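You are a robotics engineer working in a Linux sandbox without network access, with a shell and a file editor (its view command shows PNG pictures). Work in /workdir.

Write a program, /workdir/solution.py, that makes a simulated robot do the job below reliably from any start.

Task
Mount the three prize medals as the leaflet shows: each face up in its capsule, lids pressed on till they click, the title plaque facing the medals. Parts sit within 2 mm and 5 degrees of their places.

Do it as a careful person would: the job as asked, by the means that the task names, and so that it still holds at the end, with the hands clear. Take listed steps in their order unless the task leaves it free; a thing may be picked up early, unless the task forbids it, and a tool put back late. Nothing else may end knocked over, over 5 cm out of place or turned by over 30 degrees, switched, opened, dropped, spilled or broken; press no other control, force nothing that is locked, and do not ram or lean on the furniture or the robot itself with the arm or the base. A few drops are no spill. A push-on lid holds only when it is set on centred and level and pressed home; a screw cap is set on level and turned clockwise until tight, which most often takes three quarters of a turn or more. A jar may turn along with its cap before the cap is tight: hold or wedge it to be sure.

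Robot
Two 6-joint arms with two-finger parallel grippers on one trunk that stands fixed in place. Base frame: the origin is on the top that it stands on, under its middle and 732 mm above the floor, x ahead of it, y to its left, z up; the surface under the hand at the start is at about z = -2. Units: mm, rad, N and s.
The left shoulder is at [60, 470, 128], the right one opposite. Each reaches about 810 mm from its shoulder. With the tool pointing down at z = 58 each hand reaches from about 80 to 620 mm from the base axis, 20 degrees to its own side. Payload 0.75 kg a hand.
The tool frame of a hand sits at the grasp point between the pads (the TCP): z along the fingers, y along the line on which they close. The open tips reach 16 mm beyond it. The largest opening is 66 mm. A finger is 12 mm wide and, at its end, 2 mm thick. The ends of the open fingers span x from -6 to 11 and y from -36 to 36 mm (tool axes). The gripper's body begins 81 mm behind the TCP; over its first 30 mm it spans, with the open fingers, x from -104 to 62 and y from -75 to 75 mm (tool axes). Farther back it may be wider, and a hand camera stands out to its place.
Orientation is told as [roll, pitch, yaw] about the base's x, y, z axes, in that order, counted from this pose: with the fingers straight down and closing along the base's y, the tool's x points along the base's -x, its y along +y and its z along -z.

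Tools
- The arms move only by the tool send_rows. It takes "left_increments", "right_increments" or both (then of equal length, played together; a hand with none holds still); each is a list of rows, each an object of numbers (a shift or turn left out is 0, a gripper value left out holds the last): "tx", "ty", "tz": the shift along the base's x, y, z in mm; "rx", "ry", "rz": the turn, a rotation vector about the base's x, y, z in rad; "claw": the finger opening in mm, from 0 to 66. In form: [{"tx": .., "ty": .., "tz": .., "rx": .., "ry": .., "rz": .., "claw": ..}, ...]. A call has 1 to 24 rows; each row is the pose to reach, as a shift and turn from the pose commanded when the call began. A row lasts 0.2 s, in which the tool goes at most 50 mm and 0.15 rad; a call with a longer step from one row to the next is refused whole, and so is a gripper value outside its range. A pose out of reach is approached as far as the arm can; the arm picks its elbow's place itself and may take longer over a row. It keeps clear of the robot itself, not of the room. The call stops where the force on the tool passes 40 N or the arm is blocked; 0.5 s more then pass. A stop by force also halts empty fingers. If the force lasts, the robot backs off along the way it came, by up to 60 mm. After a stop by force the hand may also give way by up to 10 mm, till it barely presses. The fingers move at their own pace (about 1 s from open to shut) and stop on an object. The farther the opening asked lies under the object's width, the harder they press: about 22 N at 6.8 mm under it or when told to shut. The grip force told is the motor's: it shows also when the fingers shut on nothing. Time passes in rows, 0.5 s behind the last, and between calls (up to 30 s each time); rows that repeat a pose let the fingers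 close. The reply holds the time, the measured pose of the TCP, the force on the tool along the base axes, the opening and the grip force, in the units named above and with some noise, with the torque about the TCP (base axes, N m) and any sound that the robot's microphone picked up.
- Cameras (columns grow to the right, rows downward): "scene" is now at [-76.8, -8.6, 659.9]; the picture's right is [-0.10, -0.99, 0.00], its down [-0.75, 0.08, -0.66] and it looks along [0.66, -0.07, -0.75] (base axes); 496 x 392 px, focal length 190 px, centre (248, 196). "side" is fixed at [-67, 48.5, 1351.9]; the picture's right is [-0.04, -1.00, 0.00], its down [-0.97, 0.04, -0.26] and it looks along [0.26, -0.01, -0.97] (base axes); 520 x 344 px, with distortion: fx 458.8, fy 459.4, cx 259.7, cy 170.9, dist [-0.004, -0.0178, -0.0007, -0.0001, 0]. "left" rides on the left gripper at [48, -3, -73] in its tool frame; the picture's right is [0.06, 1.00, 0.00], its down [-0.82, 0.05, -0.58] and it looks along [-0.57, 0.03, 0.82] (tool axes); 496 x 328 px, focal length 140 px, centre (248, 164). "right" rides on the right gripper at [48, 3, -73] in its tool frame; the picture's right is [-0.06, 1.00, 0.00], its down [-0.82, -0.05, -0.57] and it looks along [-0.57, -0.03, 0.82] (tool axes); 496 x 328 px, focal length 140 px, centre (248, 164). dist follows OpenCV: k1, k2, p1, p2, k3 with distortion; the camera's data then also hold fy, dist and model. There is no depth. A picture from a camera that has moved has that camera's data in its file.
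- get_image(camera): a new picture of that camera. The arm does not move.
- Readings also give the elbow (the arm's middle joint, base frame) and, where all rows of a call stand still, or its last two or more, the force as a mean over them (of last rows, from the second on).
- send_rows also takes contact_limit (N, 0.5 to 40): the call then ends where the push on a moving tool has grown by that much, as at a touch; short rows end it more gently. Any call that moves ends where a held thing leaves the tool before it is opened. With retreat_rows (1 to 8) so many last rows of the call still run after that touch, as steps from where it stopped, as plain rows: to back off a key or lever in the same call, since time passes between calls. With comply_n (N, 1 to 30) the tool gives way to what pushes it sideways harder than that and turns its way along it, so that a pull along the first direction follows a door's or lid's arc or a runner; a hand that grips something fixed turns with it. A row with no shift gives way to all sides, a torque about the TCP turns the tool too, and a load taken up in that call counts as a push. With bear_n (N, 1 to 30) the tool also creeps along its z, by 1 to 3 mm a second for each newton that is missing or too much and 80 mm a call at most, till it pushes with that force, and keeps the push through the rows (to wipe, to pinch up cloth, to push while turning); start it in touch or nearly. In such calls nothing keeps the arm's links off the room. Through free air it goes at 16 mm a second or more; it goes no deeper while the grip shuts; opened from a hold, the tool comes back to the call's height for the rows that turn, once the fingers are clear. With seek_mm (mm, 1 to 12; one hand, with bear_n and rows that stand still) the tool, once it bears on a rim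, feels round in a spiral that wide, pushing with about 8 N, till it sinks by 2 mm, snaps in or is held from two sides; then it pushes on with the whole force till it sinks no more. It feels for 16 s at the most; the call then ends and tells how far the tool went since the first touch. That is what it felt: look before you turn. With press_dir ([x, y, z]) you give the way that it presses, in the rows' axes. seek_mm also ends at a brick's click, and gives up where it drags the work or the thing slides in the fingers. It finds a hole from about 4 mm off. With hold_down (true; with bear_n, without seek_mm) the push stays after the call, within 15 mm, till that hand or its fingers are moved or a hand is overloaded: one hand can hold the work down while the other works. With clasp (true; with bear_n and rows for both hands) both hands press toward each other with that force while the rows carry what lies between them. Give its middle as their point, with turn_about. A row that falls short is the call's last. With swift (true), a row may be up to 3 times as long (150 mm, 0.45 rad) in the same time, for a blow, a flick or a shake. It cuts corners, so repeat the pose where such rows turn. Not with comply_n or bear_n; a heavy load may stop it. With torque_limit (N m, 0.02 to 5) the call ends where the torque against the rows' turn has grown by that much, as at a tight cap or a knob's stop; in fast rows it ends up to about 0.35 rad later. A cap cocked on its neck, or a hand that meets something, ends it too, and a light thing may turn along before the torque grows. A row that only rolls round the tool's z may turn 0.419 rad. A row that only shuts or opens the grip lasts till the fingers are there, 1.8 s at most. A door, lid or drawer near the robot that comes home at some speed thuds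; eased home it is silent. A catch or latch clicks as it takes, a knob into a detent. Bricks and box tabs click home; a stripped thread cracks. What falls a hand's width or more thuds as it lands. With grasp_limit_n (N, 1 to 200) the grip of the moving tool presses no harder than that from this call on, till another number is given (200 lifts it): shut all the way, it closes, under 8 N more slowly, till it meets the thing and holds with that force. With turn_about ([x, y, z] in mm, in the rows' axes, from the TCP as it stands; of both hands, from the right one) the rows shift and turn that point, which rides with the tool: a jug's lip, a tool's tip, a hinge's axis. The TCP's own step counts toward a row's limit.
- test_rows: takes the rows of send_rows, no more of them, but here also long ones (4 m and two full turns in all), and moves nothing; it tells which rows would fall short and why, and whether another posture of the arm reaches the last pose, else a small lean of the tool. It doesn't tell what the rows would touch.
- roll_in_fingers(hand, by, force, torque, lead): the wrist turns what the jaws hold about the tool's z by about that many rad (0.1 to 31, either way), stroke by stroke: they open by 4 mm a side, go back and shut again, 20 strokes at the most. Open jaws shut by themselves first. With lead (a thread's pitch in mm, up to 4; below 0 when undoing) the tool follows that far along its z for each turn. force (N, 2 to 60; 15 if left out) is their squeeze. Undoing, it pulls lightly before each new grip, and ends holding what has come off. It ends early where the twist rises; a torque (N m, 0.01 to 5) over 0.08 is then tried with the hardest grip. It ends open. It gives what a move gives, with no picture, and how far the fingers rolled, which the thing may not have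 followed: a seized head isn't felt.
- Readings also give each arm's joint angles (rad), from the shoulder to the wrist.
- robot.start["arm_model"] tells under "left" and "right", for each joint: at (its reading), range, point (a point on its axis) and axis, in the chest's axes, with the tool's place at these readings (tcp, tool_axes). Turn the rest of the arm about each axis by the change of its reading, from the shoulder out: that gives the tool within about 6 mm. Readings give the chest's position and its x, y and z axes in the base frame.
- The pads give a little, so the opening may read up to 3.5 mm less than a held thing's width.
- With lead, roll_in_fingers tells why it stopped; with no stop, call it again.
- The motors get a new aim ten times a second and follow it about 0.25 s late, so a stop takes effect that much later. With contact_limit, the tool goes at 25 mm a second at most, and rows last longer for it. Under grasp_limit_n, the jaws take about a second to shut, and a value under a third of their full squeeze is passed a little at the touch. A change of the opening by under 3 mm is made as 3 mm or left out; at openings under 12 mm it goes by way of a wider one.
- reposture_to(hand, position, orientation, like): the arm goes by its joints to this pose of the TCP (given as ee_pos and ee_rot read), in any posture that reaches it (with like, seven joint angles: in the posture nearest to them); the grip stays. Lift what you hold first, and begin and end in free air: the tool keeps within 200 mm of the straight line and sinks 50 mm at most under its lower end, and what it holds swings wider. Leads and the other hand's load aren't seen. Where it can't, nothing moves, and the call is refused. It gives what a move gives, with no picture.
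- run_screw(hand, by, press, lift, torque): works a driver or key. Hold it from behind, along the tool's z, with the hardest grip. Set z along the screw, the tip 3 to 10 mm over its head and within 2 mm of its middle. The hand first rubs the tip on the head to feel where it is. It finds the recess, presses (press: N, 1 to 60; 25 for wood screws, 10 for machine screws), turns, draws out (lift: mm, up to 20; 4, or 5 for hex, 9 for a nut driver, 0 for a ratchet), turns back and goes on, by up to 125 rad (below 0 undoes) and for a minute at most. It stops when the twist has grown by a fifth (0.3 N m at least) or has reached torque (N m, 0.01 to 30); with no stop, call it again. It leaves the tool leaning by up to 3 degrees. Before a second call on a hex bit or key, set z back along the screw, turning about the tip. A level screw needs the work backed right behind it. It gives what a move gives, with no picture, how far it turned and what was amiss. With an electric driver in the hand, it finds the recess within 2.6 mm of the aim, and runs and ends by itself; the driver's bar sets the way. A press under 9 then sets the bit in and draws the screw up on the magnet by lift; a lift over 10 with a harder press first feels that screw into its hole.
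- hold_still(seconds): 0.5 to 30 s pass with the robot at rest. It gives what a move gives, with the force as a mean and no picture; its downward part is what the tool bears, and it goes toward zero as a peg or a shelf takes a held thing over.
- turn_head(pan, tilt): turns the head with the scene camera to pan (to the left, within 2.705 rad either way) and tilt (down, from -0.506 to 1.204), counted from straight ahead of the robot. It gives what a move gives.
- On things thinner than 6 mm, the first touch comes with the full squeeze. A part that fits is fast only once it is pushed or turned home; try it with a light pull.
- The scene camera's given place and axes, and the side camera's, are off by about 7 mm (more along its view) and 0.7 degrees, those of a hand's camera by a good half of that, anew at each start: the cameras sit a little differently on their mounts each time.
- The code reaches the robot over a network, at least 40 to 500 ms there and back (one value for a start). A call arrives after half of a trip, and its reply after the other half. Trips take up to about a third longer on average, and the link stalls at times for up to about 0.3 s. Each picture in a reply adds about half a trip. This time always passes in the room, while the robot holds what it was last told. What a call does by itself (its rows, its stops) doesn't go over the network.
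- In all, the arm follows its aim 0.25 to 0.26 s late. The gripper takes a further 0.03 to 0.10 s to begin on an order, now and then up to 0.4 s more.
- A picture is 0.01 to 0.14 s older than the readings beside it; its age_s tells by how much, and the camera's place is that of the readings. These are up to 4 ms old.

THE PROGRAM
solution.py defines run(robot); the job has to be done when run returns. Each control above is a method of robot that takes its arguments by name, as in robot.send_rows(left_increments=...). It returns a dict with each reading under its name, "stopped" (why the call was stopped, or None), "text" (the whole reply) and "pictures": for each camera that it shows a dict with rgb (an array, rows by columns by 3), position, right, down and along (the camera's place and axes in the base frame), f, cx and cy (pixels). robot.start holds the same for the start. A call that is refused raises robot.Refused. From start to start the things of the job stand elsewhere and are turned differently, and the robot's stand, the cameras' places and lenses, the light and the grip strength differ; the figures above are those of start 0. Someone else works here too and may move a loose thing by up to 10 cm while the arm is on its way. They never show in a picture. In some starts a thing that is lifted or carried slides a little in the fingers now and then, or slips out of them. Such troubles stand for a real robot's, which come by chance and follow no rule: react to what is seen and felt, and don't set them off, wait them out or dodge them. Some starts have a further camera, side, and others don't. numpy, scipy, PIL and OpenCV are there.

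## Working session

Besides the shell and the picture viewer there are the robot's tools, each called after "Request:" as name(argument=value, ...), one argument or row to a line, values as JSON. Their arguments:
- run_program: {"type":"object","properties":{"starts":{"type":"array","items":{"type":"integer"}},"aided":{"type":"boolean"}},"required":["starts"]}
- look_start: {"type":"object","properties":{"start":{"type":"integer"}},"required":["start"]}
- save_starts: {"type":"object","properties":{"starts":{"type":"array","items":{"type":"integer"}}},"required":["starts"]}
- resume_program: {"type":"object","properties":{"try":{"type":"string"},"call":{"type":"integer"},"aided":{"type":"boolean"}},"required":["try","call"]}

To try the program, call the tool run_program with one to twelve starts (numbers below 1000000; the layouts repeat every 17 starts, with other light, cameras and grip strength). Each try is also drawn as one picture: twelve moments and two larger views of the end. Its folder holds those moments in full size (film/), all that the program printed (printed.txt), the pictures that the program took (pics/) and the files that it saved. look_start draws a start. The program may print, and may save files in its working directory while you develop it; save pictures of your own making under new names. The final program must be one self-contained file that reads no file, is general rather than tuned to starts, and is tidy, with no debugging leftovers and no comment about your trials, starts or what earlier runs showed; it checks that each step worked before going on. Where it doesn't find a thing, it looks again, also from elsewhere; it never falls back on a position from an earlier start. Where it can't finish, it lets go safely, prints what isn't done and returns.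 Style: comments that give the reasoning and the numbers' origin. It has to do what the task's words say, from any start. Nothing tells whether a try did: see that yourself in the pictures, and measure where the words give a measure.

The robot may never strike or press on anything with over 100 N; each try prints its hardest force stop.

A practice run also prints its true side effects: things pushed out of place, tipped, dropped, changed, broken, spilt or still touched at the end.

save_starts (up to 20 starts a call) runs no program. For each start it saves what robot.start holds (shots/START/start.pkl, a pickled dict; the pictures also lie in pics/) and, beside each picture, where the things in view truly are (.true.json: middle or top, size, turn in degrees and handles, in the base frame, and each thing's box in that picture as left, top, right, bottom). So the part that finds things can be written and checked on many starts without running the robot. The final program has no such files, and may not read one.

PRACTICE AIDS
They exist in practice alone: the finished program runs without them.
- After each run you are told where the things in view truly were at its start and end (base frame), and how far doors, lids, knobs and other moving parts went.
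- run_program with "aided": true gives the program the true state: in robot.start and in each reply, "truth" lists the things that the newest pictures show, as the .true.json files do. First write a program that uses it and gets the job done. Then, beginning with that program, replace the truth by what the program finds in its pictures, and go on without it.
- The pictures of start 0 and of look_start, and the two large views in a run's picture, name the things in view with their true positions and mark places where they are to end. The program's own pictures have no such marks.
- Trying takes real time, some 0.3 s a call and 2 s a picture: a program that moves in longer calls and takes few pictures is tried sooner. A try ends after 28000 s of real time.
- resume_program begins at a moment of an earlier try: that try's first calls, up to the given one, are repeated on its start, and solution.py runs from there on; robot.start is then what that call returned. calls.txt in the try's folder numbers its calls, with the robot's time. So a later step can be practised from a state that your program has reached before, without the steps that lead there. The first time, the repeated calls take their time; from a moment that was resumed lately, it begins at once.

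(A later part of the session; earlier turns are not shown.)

View /workdir/v/a.png

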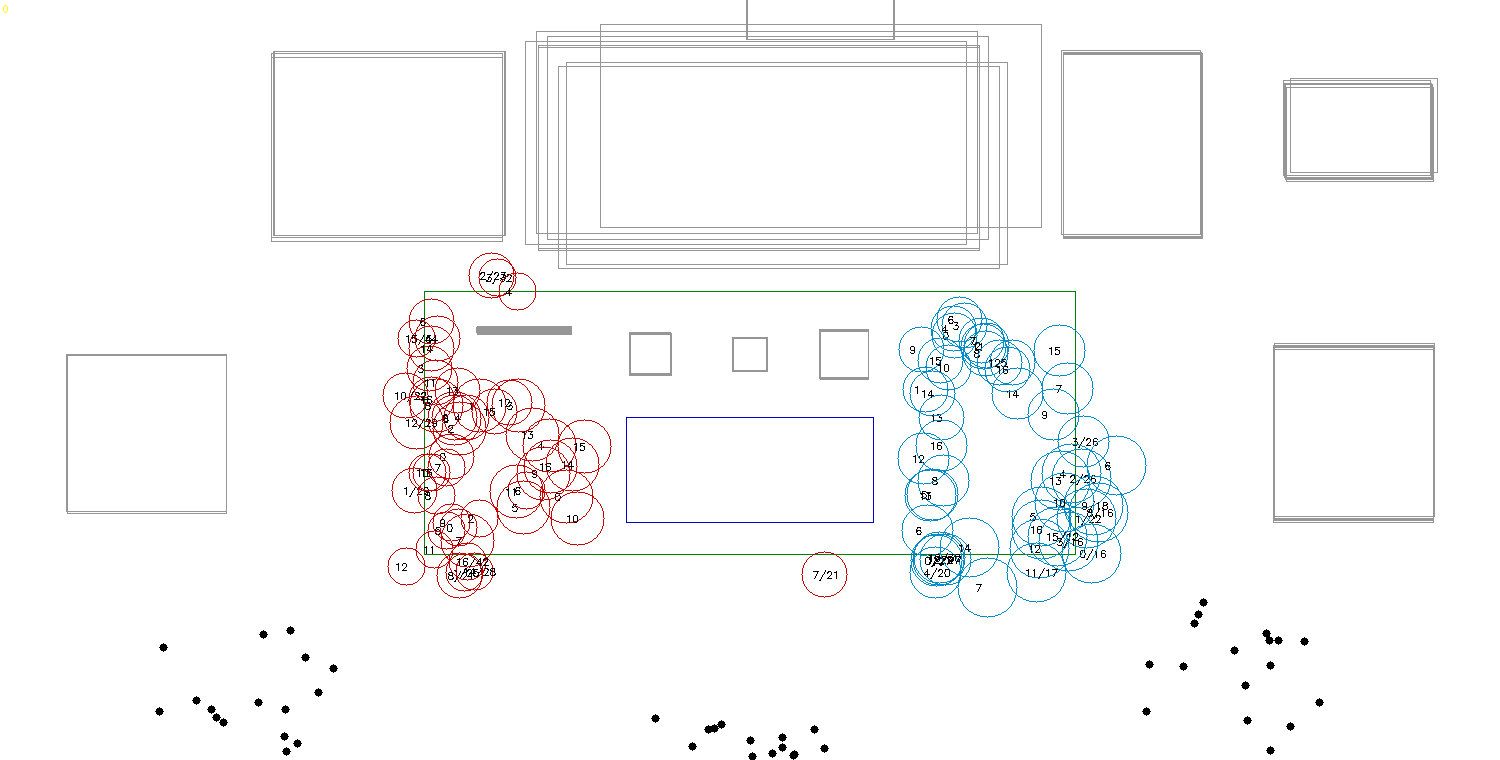

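```bash
cd /workdir && ls && wc -l p1_geom.py p2_vision.py p3_arm.py x1.py rec.py dev.py && cat p1_geom.py p2_vision.py
```

```text
arm0.py
arm1.py
ba.pkl
ba.py
ba2.pkl
ba2.py
ba3.py
cal.pkl
cal.py
dev.py
em.py
fing.pkl
fing.py
kin.py
mk.sh
mont.py
o1.txt
o2.txt
ov.py
p1_geom.py
p2_vision.py
p3_arm.py
pics
rec.py
runs
sh.py
shots
solution.py
start0
t.py
t_run.py
tab.pkl
tr.py
v
x1.py
x2.py
   91 p1_geom.py
  205 p2_vision.py
  172 p3_arm.py
   83 x1.py
   28 rec.py
   31 dev.py
  610 total
import cv2
import numpy as np
from scipy.ndimage import gaussian_filter1d, map_coordinates
from scipy.spatial.transform import Rotation

UP = np.array([0.0, 0.0, 1.0])
DOWN = np.diag([-1.0, 1.0, -1.0])  # the tool's axes at roll = pitch = yaw = 0
inv, norm = np.linalg.inv, np.linalg.norm


def turn(vector):
    return cv2.Rodrigues(np.asarray(vector, float))[0]


def turn_vector(matrix):
    return Rotation.from_matrix(matrix).as_rotvec()


def pose(rotation=np.eye(3), position=(0, 0, 0)):
    result = np.eye(4)
    result[:3, :3], result[:3, 3] = rotation, position
    return result


def nudge(x):
    """A small motion from three shifts and a rotation vector."""
    return pose(turn(x[3:6]), x[:3])


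def gap(a, b):
    """Shift and rotation vector from pose a to pose b, in their common frame."""
    return np.r_[b[:3, 3] - a[:3, 3], turn_vector(b[:3, :3] @ a[:3, :3].T)]


def shifted(a, shift):
    return pose(a[:3, :3], a[:3, 3] + shift)


def apply(a, points):
    return np.asarray(points, float) @ a[:3, :3].T + a[:3, 3]


def unit(vector):
    return vector / (norm(vector, axis=-1, keepdims=True) + 1e-12)


def wrap(angle):
    return (angle + np.pi) % (2 * np.pi) - np.pi


class Kinematics:
    """The arm's joint model as robot.start gives it (its third joint is a dummy)."""

    JOINTS = [0, 1, 3, 4, 5, 6]

    def __init__(self, start, side):
        model, chest = start["arm_model"][side], np.array(start["chest position"])
        self.zero = np.array(model["at"])[self.JOINTS]
        self.limits = np.array(model["range"])[self.JOINTS]
        self.points = np.array(model["point"])[self.JOINTS] + chest
        self.axes = unit(np.array(model["axis"])[self.JOINTS])
        self.tool = pose(turn(turn_vector(np.array(model["tool_axes"]).T)), model["tcp"] + chest)

    def chain(self, q):
        """The tool's pose, and a point on each joint's axis and its direction."""
        link, points, axes = np.eye(4), [], []
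        for point, axis, angle in zip(self.points, self.axes, q - self.zero):
            points.append(apply(link, point))
            axes.append(link[:3, :3] @ axis)
            rotation = turn(axis * angle)
            link = link @ pose(rotation, point - rotation @ point)
        return link @ self.tool, np.array(points), np.array(axes)

    def forward(self, q):
        return self.chain(q)[0]

    def jacobian(self, q):
        tool, points, axes = self.chain(q)
        return tool, np.vstack([np.cross(axes, tool[:3, 3] - points).T, axes.T])

    def inverse(self, target, q):
        """Joint angles near q for a pose, or None where there are none."""
        for _ in range(40):
            tool, jacobian = self.jacobian(q)
            step = np.linalg.lstsq(jacobian, gap(tool, target), rcond=None)[0]
            q = q + step * min(1.0, 0.3 / (abs(step).max() + 1e-12))
            if abs(step).max() < 1e-6:
                return q
        return None


# Weights on log R, G, B that rise across an edge toward the named side. Differences
# of logarithms do not depend on exposure or colour cast.
BLUE, GREEN = (-0.5, -0.5, 1.0), (-1.0, 1.0, 0.0)
LIGHT, DIM, DARK, RED = (0.3, 0.2, 0.5), (-0.3, -0.2, -0.5), (-0.3, -0.4, -0.3), (0.9, -0.6, 0.0)


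class View:
    """A picture, and its camera's pose in the frame in which things are sought."""

    def __init__(self, picture):
        self.rgb = picture["rgb"].astype(np.float32)
        self.f = picture["f"]
        self.centre = np.array([picture["cx"], picture["cy"]]) - 0.5
        axes = np.array([picture["right"], picture["down"], picture["along"]]).T
        self.camera = pose(turn(turn_vector(axes)), picture["position"])
        self.clear = np.zeros(self.rgb.shape[:2], np.uint8)
        self.clear[3:-3, 3:-3] = 1

    def pixels(self, points):
        """Pixels of points that are given in the camera's frame."""
        return self.centre + self.f * points[..., :2] / np.maximum(points[..., 2:], 1.0)

    def project(self, points):
        return self.pixels(apply(inv(self.camera), points))

    def sample(self, pixels, image=None, order=1):
        image = self.rgb if image is None else image
        grid = pixels.reshape(len(pixels), -1, 2).astype(np.float32)
        values = cv2.remap(image, grid, None, order, borderMode=cv2.BORDER_REPLICATE)
        return values.reshape(pixels.shape[:-1] + image.shape[2:])

    def sees(self, pixels):
        return self.sample(np.clip(pixels, -9, 9999), self.clear, cv2.INTER_NEAREST) > 0

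    def hide(self, pixels, margin=3):
        """Mark the convex hull of these pixels as covered."""
        hull = cv2.convexHull(np.clip(pixels, -3000, 3000).round().astype(np.int32))
        cv2.fillConvexPoly(self.clear, hull, 0)
        cv2.polylines(self.clear, [hull], True, 0, 2 * margin)

    def find_edges(self, pixels, normals, signals, reach):
        """Offset along each normal of the best rising edge within reach, and its strength."""
        steps = np.arange(-reach - 3, reach + 3.01, 0.25)
        colours = self.sample(pixels[:, None] + normals[:, None] * steps[:, None], order=cv2.INTER_CUBIC)
        slope = gaussian_filter1d(colours, 2.5, axis=1, order=1) * 4
        rise = (slope / (gaussian_filter1d(np.maximum(colours, 0), 6, axis=1) + 10) * signals[:, None]).sum(2)
        peaks = np.zeros_like(rise)
        peaks[:, 1:-1] = (rise[:, 1:-1] > rise[:, :-2]) & (rise[:, 1:-1] >= rise[:, 2:])
        score = rise * peaks * np.maximum(1 - 0.6 * (steps / reach) ** 2, 0) * (abs(steps) <= reach)
        best, rows = np.clip(score.argmax(1), 8, len(steps) - 9), np.arange(len(pixels))
        # The log signal picks the edge but leans to its darker side. The centre of the
        # plain colour slope within two pixels does not.
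        window = best[:, None] + np.arange(-8, 9)
        change = np.maximum((slope[rows[:, None], window] * slope[rows, best][:, None]).sum(2), 0)
        change = np.maximum(change - 0.4 * change.max(1, keepdims=True), 0) + 1e-9
        return (steps[window] * change).sum(1) / change.sum(1), np.maximum(score[rows, best], 0)


# An outline is an array with a row for each point: position, tangent and the signal
# that is higher on the tangent's left, as seen from the camera.
def line(a, b, signal, count):
    a, b = np.array(a, float), np.array(b, float)
    along = (np.arange(count)[:, None] + 0.5) / count
    return np.hstack([a + (b - a) * along, np.tile(np.r_[unit(b - a), signal], (count, 1))])


def rectangle(x0, x1, y0, y1, near_z, far_z, eye, signal, counts):
    """A block's outline: at near_z where its side faces the eye, else at far_z."""
    corners = np.array([(x0, y0, 0), (x1, y0, 0), (x1, y1, 0), (x0, y1, 0)], float)
    rows = np.vstack([line(a, b, signal, count)
                      for a, b, count in zip(corners, np.roll(corners, -1, 0), counts * 2)])
    rows[:, 2] = np.where(((eye - rows[:, :3]) * np.cross(rows[:, 3:6], UP)).sum(1) > 0, near_z, far_z)
    return rows


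def circle(centre, radius, near_z, far_z, eye, signal, count=48):
    """A cylinder's outline: at near_z where its outside faces the eye, else at far_z."""
    angles = np.arange(count) * 2 * np.pi / count
    out = np.c_[np.cos(angles), np.sin(angles), np.zeros(count)]
    points = np.r_[centre, 0] + radius * out
    points[:, 2] = np.where(((eye - points) * out).sum(1) > 0, near_z, far_z)
    return np.hstack([points, np.cross(UP, out), np.tile(signal, (count, 1))])


class Fit:
    """Gauss-Newton fit of an outline to the edges in one or more views.

    place(x, view) is the outline's pose in the camera's frame for the parameters x,
    outline(eye) its rows as seen from there, prior the covariance of x about zero,
    and reaches are the shrinking search widths in pixels.
    """

    SIGMA = 0.5  # px; neighbouring points share their errors, so over twice the scatter
    WEAKEST = 0.025  # an edge's least rise in log intensity per pixel

    def __init__(self, views, outline, place, prior, reaches, start=0.0):
        self.x, self.covariance = np.zeros(len(prior)) + start, prior
        self.seen, self.hits, self.share = 0, 0, 0.0
        information = inv(prior)
        for reach in reaches:
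            rows = [self.linearise(view, outline, place, reach) for view in views]
            jacobian, offset, strength = (np.concatenate(part) for part in zip(*rows))
            if len(offset) < 8:
                self.seen, self.hits, self.share = len(offset), 0, 0.0
                return
            found, step = strength > self.WEAKEST, np.zeros(len(self.x))
            for width in np.array([1, 0.5, 0.25, 0.25]) * max(reach, 2.4):
                weight = found / (1 + ((offset - jacobian @ step) / width) ** 2) ** 2
                weighted = jacobian.T * weight / max(self.SIGMA, reach / 5) ** 2
                self.covariance = inv(information + weighted @ jacobian)
                step = self.covariance @ (weighted @ offset - information @ self.x)
            self.x = self.x + step
            self.residual = offset - jacobian @ step
            self.good = found & (abs(self.residual) < 0.8)
            self.seen, self.hits, self.share = len(offset), int(self.good.sum()), float(self.good.mean())
            self.strength = float(np.median(strength * self.good))

    def linearise(self, view, outline, place, reach):
        placed = place(self.x, view)
        rows = outline(inv(placed)[:3, 3])
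        points = apply(placed, rows[:, :3])
        visible = view.sees(view.pixels(points)) & (points[:, 2] > 15)
        if not visible.any():
            return np.zeros((0, len(self.x))), np.zeros(0), np.zeros(0)
        rows = rows[visible]
        pixels = view.pixels(points[visible])
        tangents = unit(view.pixels(apply(placed, rows[:, :3] + 0.1 * rows[:, 3:6])) - pixels)
        normals = np.c_[tangents[:, 1], -tangents[:, 0]]
        jacobian = [((view.pixels(apply(place(self.x + d, view), rows[:, :3])) - pixels) * normals).sum(1)
                    for d in np.eye(len(self.x)) * 1e-5]
        return (np.array(jacobian).T * 1e5, *view.find_edges(pixels, normals, rows[:, 6:], reach))




# Sizes in mm, in the stand's frame: its origin lies on the board under the stand's
# middle, x points to the slot, y to the left. They were measured from close pictures.
BOARD = (-79.0, 168.5, -309.0, 309.0)
TABLE_Z, FLOOR_Z, FELT_Z = -14.0, 16.0, 21.3
FELT = (-46.3, 27.3, -114.5, 114.5)
SOCKETS = {"small": (-10.4, 76.0), "large": (-10.4, 0.0), "medium": (-10.4, -78.0)}
SOCKET_RADII = {"small": 19.6, "large": 26.6, "medium": 23.1}


def stand_outline(eye):
    sockets = [circle(SOCKETS[size], SOCKET_RADII[size], FELT_Z, FLOOR_Z, eye, -np.array(BLUE), 36)
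               for size in SOCKETS]
    return np.vstack([rectangle(*FELT, FLOOR_Z, FELT_Z, eye, BLUE, (12, 38)),
                      rectangle(*BOARD, 0, 0, eye, GREEN, (16, 40))] + sockets)


def finger_outline(width):
    """Outer edge, end and inner edge of both fingers in the tool's frame."""
    edges = [((13.5, 12.65, -10), (8.42, 2.74, 14), 14), ((7.5, 0, 15.5), (-1, 0, 15.5), 7),
             ((-1.98, 0.04, 14), (-10.88, 2.57, -10), 14)]
    rows = []
    for a, b, count in edges:
        a, b = np.add(a, (0, width / 2, 0)), np.add(b, (0, width / 2, 0))
        rows += [line(a, b, DARK, count), line(b * (1, -1, 1), a * (1, -1, 1), DARK, count)]
    return np.vstack(rows)


def find_stand(view):
    """The stand's pose in the base frame from the scene camera, or None."""
    def place(x):
        return pose(turn((0, 0, x[3])), x[:3] + (300, 0, 10))

    prior = np.diag([300, 300, 8, 0.3]) ** 2
    fits = [Fit([view], stand_outline, lambda x, view: inv(view.camera) @ place(x), prior, (10, 6, 4, 2), (x, y, 0, 0))
            for x in range(-120, 121, 40) for y in range(-200, 201, 50)]
    best = max(fits, key=lambda fit: fit.hits)
    return place(best.x), best.share


class Part:
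    """A cup, lid or medal. Its pose is that of the middle of its underside."""

    RADII = {"small": 19.0, "medium": 22.5, "large": 26.0}
    SHAPES = {"cup": (0.0, 17.0), "lid": (3.0, 9.0), "medal": (-3.0, 5.0)}  # added radius, height
    # The edges that show: distance inside the radius, height on the near and on the
    # far side, and what lies inside. Cups and lids are clear but for a light band.
    EDGES = {"cup": [(2.6, 16.1, 11.5, DIM), (0.3, 11.3, 17.0, LIGHT)],
             "lid": [(3.5, 9.0, 6.2, DIM), (0.5, 5.0, 9.0, LIGHT)],
             "medal": [(0.25, 3.9, 5.0, RED)]}

    def __init__(self, kind, size):
        self.kind, self.size, self.name = kind, size, f"{size} {kind}"
        self.radius, self.height = self.RADII[size] + self.SHAPES[kind][0], self.SHAPES[kind][1]
        self.pose = None

    def outline(self, eye):
        return np.vstack([circle((0, 0), self.radius - inset, near, far, eye, signal)
                          for inset, near, far, signal in self.EDGES[self.kind]])

    def hull(self, placed):
        angles = np.arange(16) * np.pi / 8
        return apply(placed, [(self.radius * np.cos(a), self.radius * np.sin(a), z)
                              for a in angles for z in (0, self.height)])

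    def fit(self, views, guess, sigma, reaches):
        """Fit the outline near a guessed pose; sigma is in the part's own axes."""
        fit = Fit(views, self.outline, lambda x, view: inv(view.camera) @ guess @ nudge(x),
                  np.diag(sigma) ** 2, reaches)
        fit.pose = guess @ nudge(fit.x)
        return fit
```

```bash
cd /workdir && cat p3_arm.py x1.py rec.py mk.sh dev.py sh.py
```

```text
class Arm:
    """One arm with its camera. All poses are true ones, in the stand's frame.

    The readings are off by degrees, so a Kalman filter learns the errors from the
    pictures. Its state: six joint offsets, the camera's seat on the hand (6), the
    base against the stand (4), and each joint's play, which is new after every move.
    """

    SIGMA = np.array([0.012, 0.015, 0.015, 0.04, 0.04, 0.06] + [4, 4, 8] + [0.007] * 3
                     + [10, 10, 10, 0.02] + [0.0007, 0.001, 0.001, 0.002, 0.004, 0.002])
    # Measured in free air: a joint stops short of its command by BAND (rad), and
    # shoulder and elbow give way by SAG (rad per mm of lever to the wrist).
    BAND = np.array([3.5, 11, 7, 2, 1.5, 2.5]) * 1e-3
    SAG = np.array([0, 41e-6, 35e-6, 0, 0, 0])

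    def __init__(self, robot, side):
        self.robot, self.side = robot, side
        self.model = Kinematics(robot.start, side)
        self.read(robot.start)
        self.nominal_mount = inv(self.model.forward(self.q)) @ View(robot.start["pictures"][side]).camera
        self.base, self.state, self.covariance = np.eye(4), np.zeros(22), np.diag(self.SIGMA ** 2)
        self.trim = np.zeros(6)

    def read(self, reply):
        """Joint angles from the readings, each weighted by its noise."""
        self.reply, self.width = reply, reply[self.side + "_gripper_width"]
        q = np.array(reply[self.side + "_joint angles"])[Kinematics.JOINTS]
        rotation = Rotation.from_euler("xyz", reply[self.side + "_ee_rot"]).as_matrix() @ DOWN
        tool, jacobian = self.model.jacobian(q)
        weights = np.repeat([1 / 0.1, 1 / 0.003], 3)
        error = gap(tool, pose(rotation, reply[self.side + "_ee_pos"])) * weights
        self.q = q + np.linalg.lstsq(np.vstack([jacobian * weights[:, None], np.eye(6) / 0.001]),
                                     np.r_[error, np.zeros(6)], rcond=None)[0]

    def frame(self, state):
        return pose(turn((0, 0, state[15])), state[12:15]) @ self.base

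    def mount(self, state):
        return self.nominal_mount @ nudge(state[6:12])

    def tool(self, q=None, state=None):
        q, state = self.q if q is None else q, self.state if state is None else state
        return self.frame(state) @ self.model.forward(q + state[:6] + state[16:])

    def joints(self, target, near=None):
        """The joint readings at which the tool truly has this pose."""
        q = self.model.inverse(inv(self.frame(self.state)) @ target, self.q if near is None else near)
        return None if q is None else q - self.state[:6] - self.state[16:]

    def picture(self):
        view = View(self.robot.get_image(camera=self.side)["pictures"][self.side])
        return self.tag(view)

    def tag(self, view):
        view.q, view.width = self.model.inverse(view.camera @ inv(self.nominal_mount), self.q), self.width
        return view

    def fit_mount(self, views):
        """Find the camera's seat from the outline of the open fingers."""
        rows, view = finger_outline(views[0].width), views[0]
        darkness = np.mean([np.log(view.rgb + 10) @ np.float32(DARK) for view in views], 0)
        points = apply(inv(self.nominal_mount), rows[:, :3])
        along = unit(view.pixels(apply(inv(self.nominal_mount), rows[:, :3] + rows[:, 3:6])) - view.pixels(points))
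        inward = along[:, ::-1] * (1, -1)
        shifts = np.mgrid[-10:10.1:0.75, -10:10.1:0.75, -21:21.1:1.5].reshape(3, -1).T
        pixels = view.pixels(points - shifts[:, None])
        contrast = view.sample(pixels + inward, darkness) - view.sample(pixels - inward, darkness)
        start = np.zeros(22)
        start[6:9] = shifts[np.clip(contrast, -0.1, 0.3).mean(1).argmax()]
        fit = Fit(views, lambda eye: rows, lambda x, view: inv(self.mount(x)), self.covariance, (3, 2, 2), start)
        if fit.share > 0.5:
            self.state, self.covariance = fit.x, fit.covariance
        return fit

    def locate(self, view, covered=()):
        """Correct the filter by the stand's edges in a view, and give the view its true pose."""
        self.state[16:], self.covariance[16:], self.covariance[:, 16:] = 0, 0, 0
        self.covariance[16:, 16:] = np.diag(self.SIGMA[16:] ** 2)
        self.covariance[:6, :6] += np.eye(6) * 0.0004 ** 2
        mount = self.mount(self.state)
        for side in (1, -1):
            finger = view.pixels(apply(inv(mount), [(x, side * (view.width / 2 + y), z) for x, y, z in
                                                    ((8.5, 0, 15.5), (-1.5, 0, 15.5), (-20, 4, -35))]))
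            edge = 248 + side * 300
            view.hide(np.vstack([finger, (edge, finger[0, 1] + 20), (edge, 400), (finger[2, 0], 400)]), 2)
        view.camera, view.free = self.tool(view.q) @ mount, view.clear.copy()
        for points in covered:
            view.hide(view.project(points), 2)

        def place(x, view):
            return inv(self.tool(view.q, self.state + x) @ self.mount(self.state + x))

        if self.covariance[5, 5] < 0.03 ** 2:
            fit = Fit([view], stand_outline, place, self.covariance, (8, 4, 2, 2))
        else:
            starts = np.random.default_rng(0).multivariate_normal(np.zeros(22), self.covariance, 12)
            fit = max((Fit([view], stand_outline, place, self.covariance, (24, 16, 8, 4, 2, 2), start)
                       for start in starts), key=lambda fit: fit.hits)
        view.fit = fit
        view.located = fit.hits > 25 and fit.share > 0.5
        if view.located:
            self.state, self.covariance = self.state + fit.x, fit.covariance
        view.tool = self.tool(view.q)
        view.camera = view.tool @ self.mount(self.state)
        return view.located

    def sag(self, q):
        _, points, axes = self.model.chain(q)
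        return self.SAG * (np.cross(points[4] - points, -UP) * axes).sum(1)

    def sync(self, q):
        target = self.model.forward(q)
        self.read(self.robot.reposture_to(
            hand=self.side, position=target[:3, 3].tolist(), like=np.insert(q, 2, 0).tolist(),
            orientation=Rotation.from_matrix(target[:3, :3] @ DOWN).as_euler("xyz").tolist()))
        self.command = q

    def send(self, commands, claw=None, **options):
        origin = self.model.forward(self.command)
        way = gap(origin, self.model.forward(commands[0]))
        count = int(max(norm(way[:3]) / 35, norm(way[3:]) / 0.12))
        commands = [self.command + (commands[0] - self.command) * (k + 1) / (count + 1) for k in range(count)] + commands
        rows = [dict(zip(("tx", "ty", "tz", "rx", "ry", "rz"), gap(origin, self.model.forward(q)).tolist()))
                for q in commands]
        if claw is not None:
            rows = [dict(row, claw=float(claw)) for row in rows]
        self.read(self.robot.send_rows(**{self.side + "_increments": rows}, **options))
        self.command = commands[-1]

    def look(self, covered=()):
        view = self.picture()
        self.locate(view, covered)
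        return view

    def move(self, *targets, claw=None, speed=32.0):
        """Go through the poses on straight lines, easing in and out, with sag and friction offset."""
        commands, q, start = [], self.q, self.tool()
        for target in targets:
            way = gap(start, target)
            count = int(1.3 * max(norm(way[:3]), 290 * norm(way[3:])) / speed) + 2
            for s in np.arange(1, count + 1) / count:
                s -= 0.3 * np.sin(2 * np.pi * s) / (2 * np.pi)
                before, q = q, self.joints(pose(turn(way[3:] * s) @ start[:3, :3], start[:3, 3] + way[:3] * s), q)
                commands.append(q - self.sag(q) + np.clip((q - before) / 1e-3, -1, 1) * self.BAND)
            start = target
        commands.append(commands[-1])
        for first in range(0, len(commands), 22):
            self.send(commands[first:first + 22], claw)

    def settle(self, target, rise=8.0, gain=0.7):
        """Come down on a pose the same way each time, so that friction repeats and can be trimmed."""
        q = self.joints(target)
        up = self.joints(shifted(target, rise * UP), q) - q
        aside = np.array([0.006, 0, 0, 0.008, 0, 0.012])
        band, end = np.where(aside > 0, 1, -np.sign(up)) * self.BAND, q - self.sag(q) + self.trim
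        top = [end + up - band, end + up - band - aside, end + up - band - aside, end + up - band * np.where(aside > 0, -1, 1)]
        self.send(top + [end + up * f + band for f in (0.75, 0.5, 0.25, 0, 0, 0)])
        self.trim = self.trim + gain * (q - self.q)

    def sink(self, depth, **options):
        """Lower the tool by the shoulder alone, so that the other joints stay where they stuck."""
        step = np.eye(6)[1] * depth / -self.model.jacobian(self.q)[1][2, 1]
        count = int(abs(depth) / 2.5) + 1
        self.send([self.command + step * min(k / count, 1) for k in range(1, count + 2)], **options)

    def grip(self, claw, force=200, ease=0.0):
        """Move the fingers with the joints unloaded; a joint on the verge of sliding would jump."""
        rest = self.q - self.sag(self.q) - ease * self.BAND * np.eye(6)[1]
        self.send([rest] * 2)
        self.send([rest], claw, grasp_limit_n=force)


def toolpose(arm, point, yaw=None):
    sh = apply(arm.frame(arm.state), arm.model.points[0])
    if yaw is None: yaw = np.arctan2(point[1] - sh[1], point[0] - sh[0])
    return pose(turn((0, 0, yaw)) @ DOWN, point) @ pose(position=(-3.3, 0, -15.5))

def setup(robot):
    S, _ = find_stand(View(robot.start['pictures']['scene']))
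    A = {}
    for side, sg in (('right', -1), ('left', 1)):
        a = A[side] = Arm(robot, side); a.base = inv(S); a.park = inv(S) @ pose(DOWN, [290, sg * 430, 240])
        q = a.joints(a.park); a.sync(q - a.sag(q))
    for side, sg in (('right', -1), ('left', 1)):
        a = A[side]; V = []
        for p, y in (((-20, 150, 170), 0), ((30, 110, 90), -.8), ((40, 100, 80), .4), ((60, 230, 170), 0)):
            a.move(toolpose(a, np.array(p) * (1, sg, 1), y * sg), claw=66); V.append(a.picture())
        F = a.fit_mount(V)
        for v in V: a.locate(v)
        note(side, F.share, a.state[6:9], a.state[:6] * 57.3, [(v.fit.hits, round(v.fit.share, 2)) for v in V])
        a.move(a.park)
    T = robot.truth; m = np.array([T[k + ' prize medal']['centre'] for k in ('gold', 'silver', 'bronze')])
    R = turn([0, 0, np.radians(T['title plaque']['yaw'] + 90)]); robot.S = pose(R, m.mean(0) - R @ [110, 5 / 3, 11.4])
    return A

def tname(part):
    return dict(small='bronze', medium='silver', large='gold')[part.size] + ' prize medal' if part.kind == 'medal' else f'{part.size} capsule {part.kind}'
def true(robot, part):
    t = robot.truth[tname(part)]; return apply(inv(robot.S), t['centre']) - UP * part.height / 2, t['tilt'], t['yaw']

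def pick(robot, a, part, overlap, yaw=None):
    part.pose = pose(position=true(robot, part)[0])
    a.move(toolpose(a, part.pose[:3, 3] * (1, 1, 0) + 70 * UP, yaw), claw=66)
    v = a.look(); F = part.fit([v], part.pose, (4, 4, 1, .01, .01, .001), (8, 4, 2, 2)); note(part.name, 'look', F.x[:3], F.share); part.pose = F.pose
    a.trim[:] = 0
    g = lambda h: toolpose(a, part.pose[:3, 3] + (part.height + h) * UP, yaw)
    a.move(g(12), claw=min(66, 2 * part.radius + 14))
    for it in range(5):
        a.settle(g(4 if it == 0 else -overlap), rise=8 + (it > 0) * overlap, gain=1 if it == 0 else .6)
        v = a.look([part.hull(part.pose)]); v.clear = v.free; F = part.fit([v], part.pose, (2, 2, 1, .01, .01, .001), (3, 2, 2)); part.pose = F.pose
        e = gap(g(-overlap), v.tool); note(' pre', F.x[:3], F.share, v.fit.hits, 'err', e[:3]); keep('pre', v, rim(part, part.pose, v))
        if it and abs(e[2]) < .6 and norm(e[:2]) < 1.5: break
    a.grip(0, 12); note(' grip', a.width, a.reply[a.side + '_finger_force'])
    a.held = inv(v.tool) @ part.pose; a.held[1, 3] = 0
    a.move(shifted(a.tool(), 45 * UP), speed=15)
    return inhand(a, part, 'lifted')

def inhand(a, part, tag, cover=()):
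    v = a.look([part.hull(a.tool() @ a.held), *cover]); c = v.clear.copy(); v.clear = v.free
    F = part.fit([v], v.tool @ a.held, (1.5, 1, 1, .06, .06, .001), (3, 2, 2)); a.held = inv(v.tool) @ F.pose
    note(' ', tag, 'held', a.held[:3, 3], a.held[:2, 2] * 57.3, F.share, 'stand', v.fit.hits, v.fit.share, 'at', F.pose[:3, 3], 'w', a.width, 'F', np.array(a.reply[a.side + '_force']))
    keep(tag, v, rim(part, F.pose, v), stand_outline(v.camera[:3, 3])[:, :3]); return F.pose

def hover(robot, a, part, goal, yaw, tries=5):
    def tgt():
        R = toolpose(a, goal, yaw)[:3, :3]; z = R @ a.held[:3, 2]; R = turn(np.cross(z, UP)) @ R
        return pose(R, goal - R @ a.held[:3, 3])
    if norm(gap(a.tool(), tgt())[:3]) > 25:
        a.move(shifted(tgt(), 30 * UP), shifted(tgt(), 8 * UP), speed=22); a.trim[:] = 0; inhand(a, part, 'above')
    for it in range(tries):
        a.settle(tgt(), gain=.8 if it == 0 else .5); P = inhand(a, part, 'hover'); e = P[:3, 3] - goal
        if norm(e[:2]) < .45 and abs(e[2]) < 1.3: break
    return P

def run(robot):
    A = setup(robot); a = A['left']
    lid = Part('lid', 'large'); lid2 = Part('lid', 'small')
    a = A['left']; cup = Part('cup', 'small'); pick(robot, a, cup, 7); s = np.array(SOCKETS['small'])
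    P = hover(robot, a, cup, np.r_[s, FELT_Z + 2], None, 4); a.sink(P[2, 3] - FLOOR_Z + 3); inhand(a, cup, 'sunk')
    a.grip(48); a.move(shifted(a.tool(), 40 * UP), speed=12); v = a.look([cup.hull(pose(position=(*s, FLOOR_Z)))]); v.clear = v.free
    F = cup.fit([v], pose(position=(*s, FLOOR_Z)), (1.5, 1.5, 2, .05, .05, .001), (3, 2, 2)); note('cup in', F.x, F.share, 'true', *true(robot, cup)); keep('cup', v, rim(cup, F.pose, v))
    cup.pose = F.pose; s = cup.pose[:2, 3]
    a.move(shifted(a.tool(), 30 * UP), a.park)
    a = A['right']; pick(robot, a, lid2, 5)
    a.move(toolpose(a, np.array([-125, 0, 60])), speed=22); a.move(toolpose(a, np.array([-125, 0, -14 + 4 - 2])), speed=12); inhand(a, lid2, 'down')
    a.grip(60); a.move(shifted(a.tool(), 70 * UP), speed=12); v = a.look(); note('lid true', *true(robot, lid2)); a.move(a.park)
    a = A['left']; pick(robot, a, lid2, 5)
    P = hover(robot, a, lid2, np.r_[s, FLOOR_Z + 19], None, 5); a.sink(P[2, 3] - FLOOR_Z - 17 + 8); inhand(a, lid2, 'sunk'); note('   true', *true(robot, lid2))
    a.grip(52, ease=.5); a.move(shifted(a.tool(), 30 * UP), speed=12); v = a.look(); note('lid true', *true(robot, lid2)); keep('lid', v)
    a.move(toolpose(a, np.r_[s, 55]), claw=20); a.settle(toolpose(a, np.r_[s, 44])); a.settle(toolpose(a, np.r_[s, 44]))
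    for k in range(8):
        a.sink(4); v = a.look([cup.hull(cup.pose)]); note('press', apply(v.tool, (3.3, 0, 15.5)), np.array(a.reply['left_force']), a.reply['stopped'], a.reply.get('sound'), *true(robot, lid2), [l for l in a.reply['text'].split('\n') if 'click' in l])
    a.move(shifted(a.tool(), 30 * UP), speed=12); v = a.look(); note('lid true', *true(robot, lid2)); keep('lid', v)


import pickle, traceback
NOTES = []
class Rec:
    def __init__(s, robot):
        s._r = robot; s.start = robot.start; s.Refused = robot.Refused; s.calls = []; s.truth = {}
        s._t(robot.start)
    def _t(s, r):
        for t in r.get('truth') or []: s.truth[t['name']] = t
    def __getattr__(s, n):
        def f(**k):
            r = getattr(s._r, n)(**k); s.calls.append((n, k, r)); s._t(r); return r
        return f
REC = [None]
def note(*a):
    np.set_printoptions(precision=2, suppress=True, linewidth=200)
    with open('notes.txt', 'a') as f: print(len(REC[0].calls), *['%.2f' % x if isinstance(x, float) else x for x in a], file=f)
def keep(tag, view, *sets, **k):
    NOTES.append(dict(tag=tag, n=len(REC[0].calls), view=dict(view.__dict__, fit=None, rgb=view.rgb.astype(np.uint8)), sets=[view.project(s) for s in sets], **k))
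def rim(part, placed, view):
    return apply(placed, part.outline(apply(inv(placed), view.camera[:3, 3]))[:, :3])
_run = run
def run(robot):
    REC[0] = R = Rec(robot)
    try: _run(R)
    except Exception: note(traceback.format_exc()); print(traceback.format_exc()[-600:])
    pickle.dump(dict(start=robot.start, calls=[(n, k, {a: b for a, b in r.items() if a != 'pictures'}) for n, k, r in R.calls], notes=NOTES), open('log.pkl', 'wb'))
cat p1_geom.py p2_vision.py p3_arm.py "$@" rec.py > solution.py
import pickle,glob,sys
for f in ('p1_geom.py','p2_vision.py'): exec(open(f).read())
from mont import mont
from scipy.optimize import least_squares
np.set_printoptions(precision=2,suppress=True,linewidth=170)
TAB=pickle.load(open('tab.pkl','rb'))
def rpose(r,h): return pose(Rotation.from_euler('xyz',r[h+'_ee_rot']).as_matrix()@DOWN,r[h+'_ee_pos'])
def layout(f): return TAB[int(f.split('start')[1].split('/')[0])%17]
def standpose(T):
    m=np.array([T[k+' prize medal']['centre'] for k in('gold','silver','bronze')]); p=np.array(T['title plaque']['centre'])
    yaw=np.radians(T['title plaque']['yaw']+90); R=turn([0,0,yaw])
    return pose(R,m.mean(0)-R@[110,5/3,11.4])
def draw(view,sets,box=None,k=3):
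    im=view.rgb.astype(np.uint8); x0,y0,x1,y1=box or (0,0,496,328)
    im=cv2.warpAffine(im,np.array([[k,0,(-x0+.5)*k-.5],[0,k,(-y0+.5)*k-.5]],float),(int((x1-x0)*k),int((y1-y0)*k)),flags=cv2.INTER_CUBIC)
    for uv,c in zip(sets,[(255,255,0),(0,255,255),(255,0,255),(255,0,0)]*9):
        for u in uv:
            if abs(u).max()<2e3: cv2.circle(im,tuple(np.round(((u-[x0,y0]+.5)*k-.5)*16).astype(int).tolist()),14,c,-1,cv2.LINE_AA,4)
    return im
exec(open('p3_arm.py').read())
class Fake:
    def __init__(s,start): s.start=start
def loadcal():
    O={}
    for k,V in pickle.load(open('cal.pkl','rb')).items():
        O[k]=[]
        for d in V:
            v=View.__new__(View); v.__dict__.update(d); v.rgb=v.rgb.astype(np.float32); O[k].append(v)
    return O
def crop(v,p,sets=(),half=42,size=380):
    u=v.project(np.array(p,float)); return draw(v,sets,(u[0]-half,u[1]-half,u[0]+half,u[1]+half),size/2/half)[:size-1,:size-1]
# python3 sh.py RUN tagfilter [i0 i1] : montage of kept views
exec(open('dev.py').read())
d=pickle.load(open(glob.glob('runs/%s/log.pkl'%sys.argv[1])[0],'rb')); ims=[]
N=[n for n in d['notes'] if sys.argv[2]=='.' or any(t in n['tag'] for t in sys.argv[2].split(','))]
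if len(sys.argv)>3: N=[n for n in N if int(sys.argv[3])<=n['n']<=int(sys.argv[4])]
box=eval(sys.argv[5]) if len(sys.argv)>5 else (168,80,328,200); k=400/(box[2]-box[0])*(float(sys.argv[6]) if len(sys.argv)>6 else 1)
for n in N[:16]:
    v=View.__new__(View); v.__dict__.update(n['view']); im=draw(v,n['sets'],box,k); cv2.putText(im,'%d %s'%(n['n'],n['tag']),(20,12),0,.4,(255,255,255)); ims.append(im)
mont(ims,'v/a.png',max(1,int(1610/ims[0].shape[1])),1)
```

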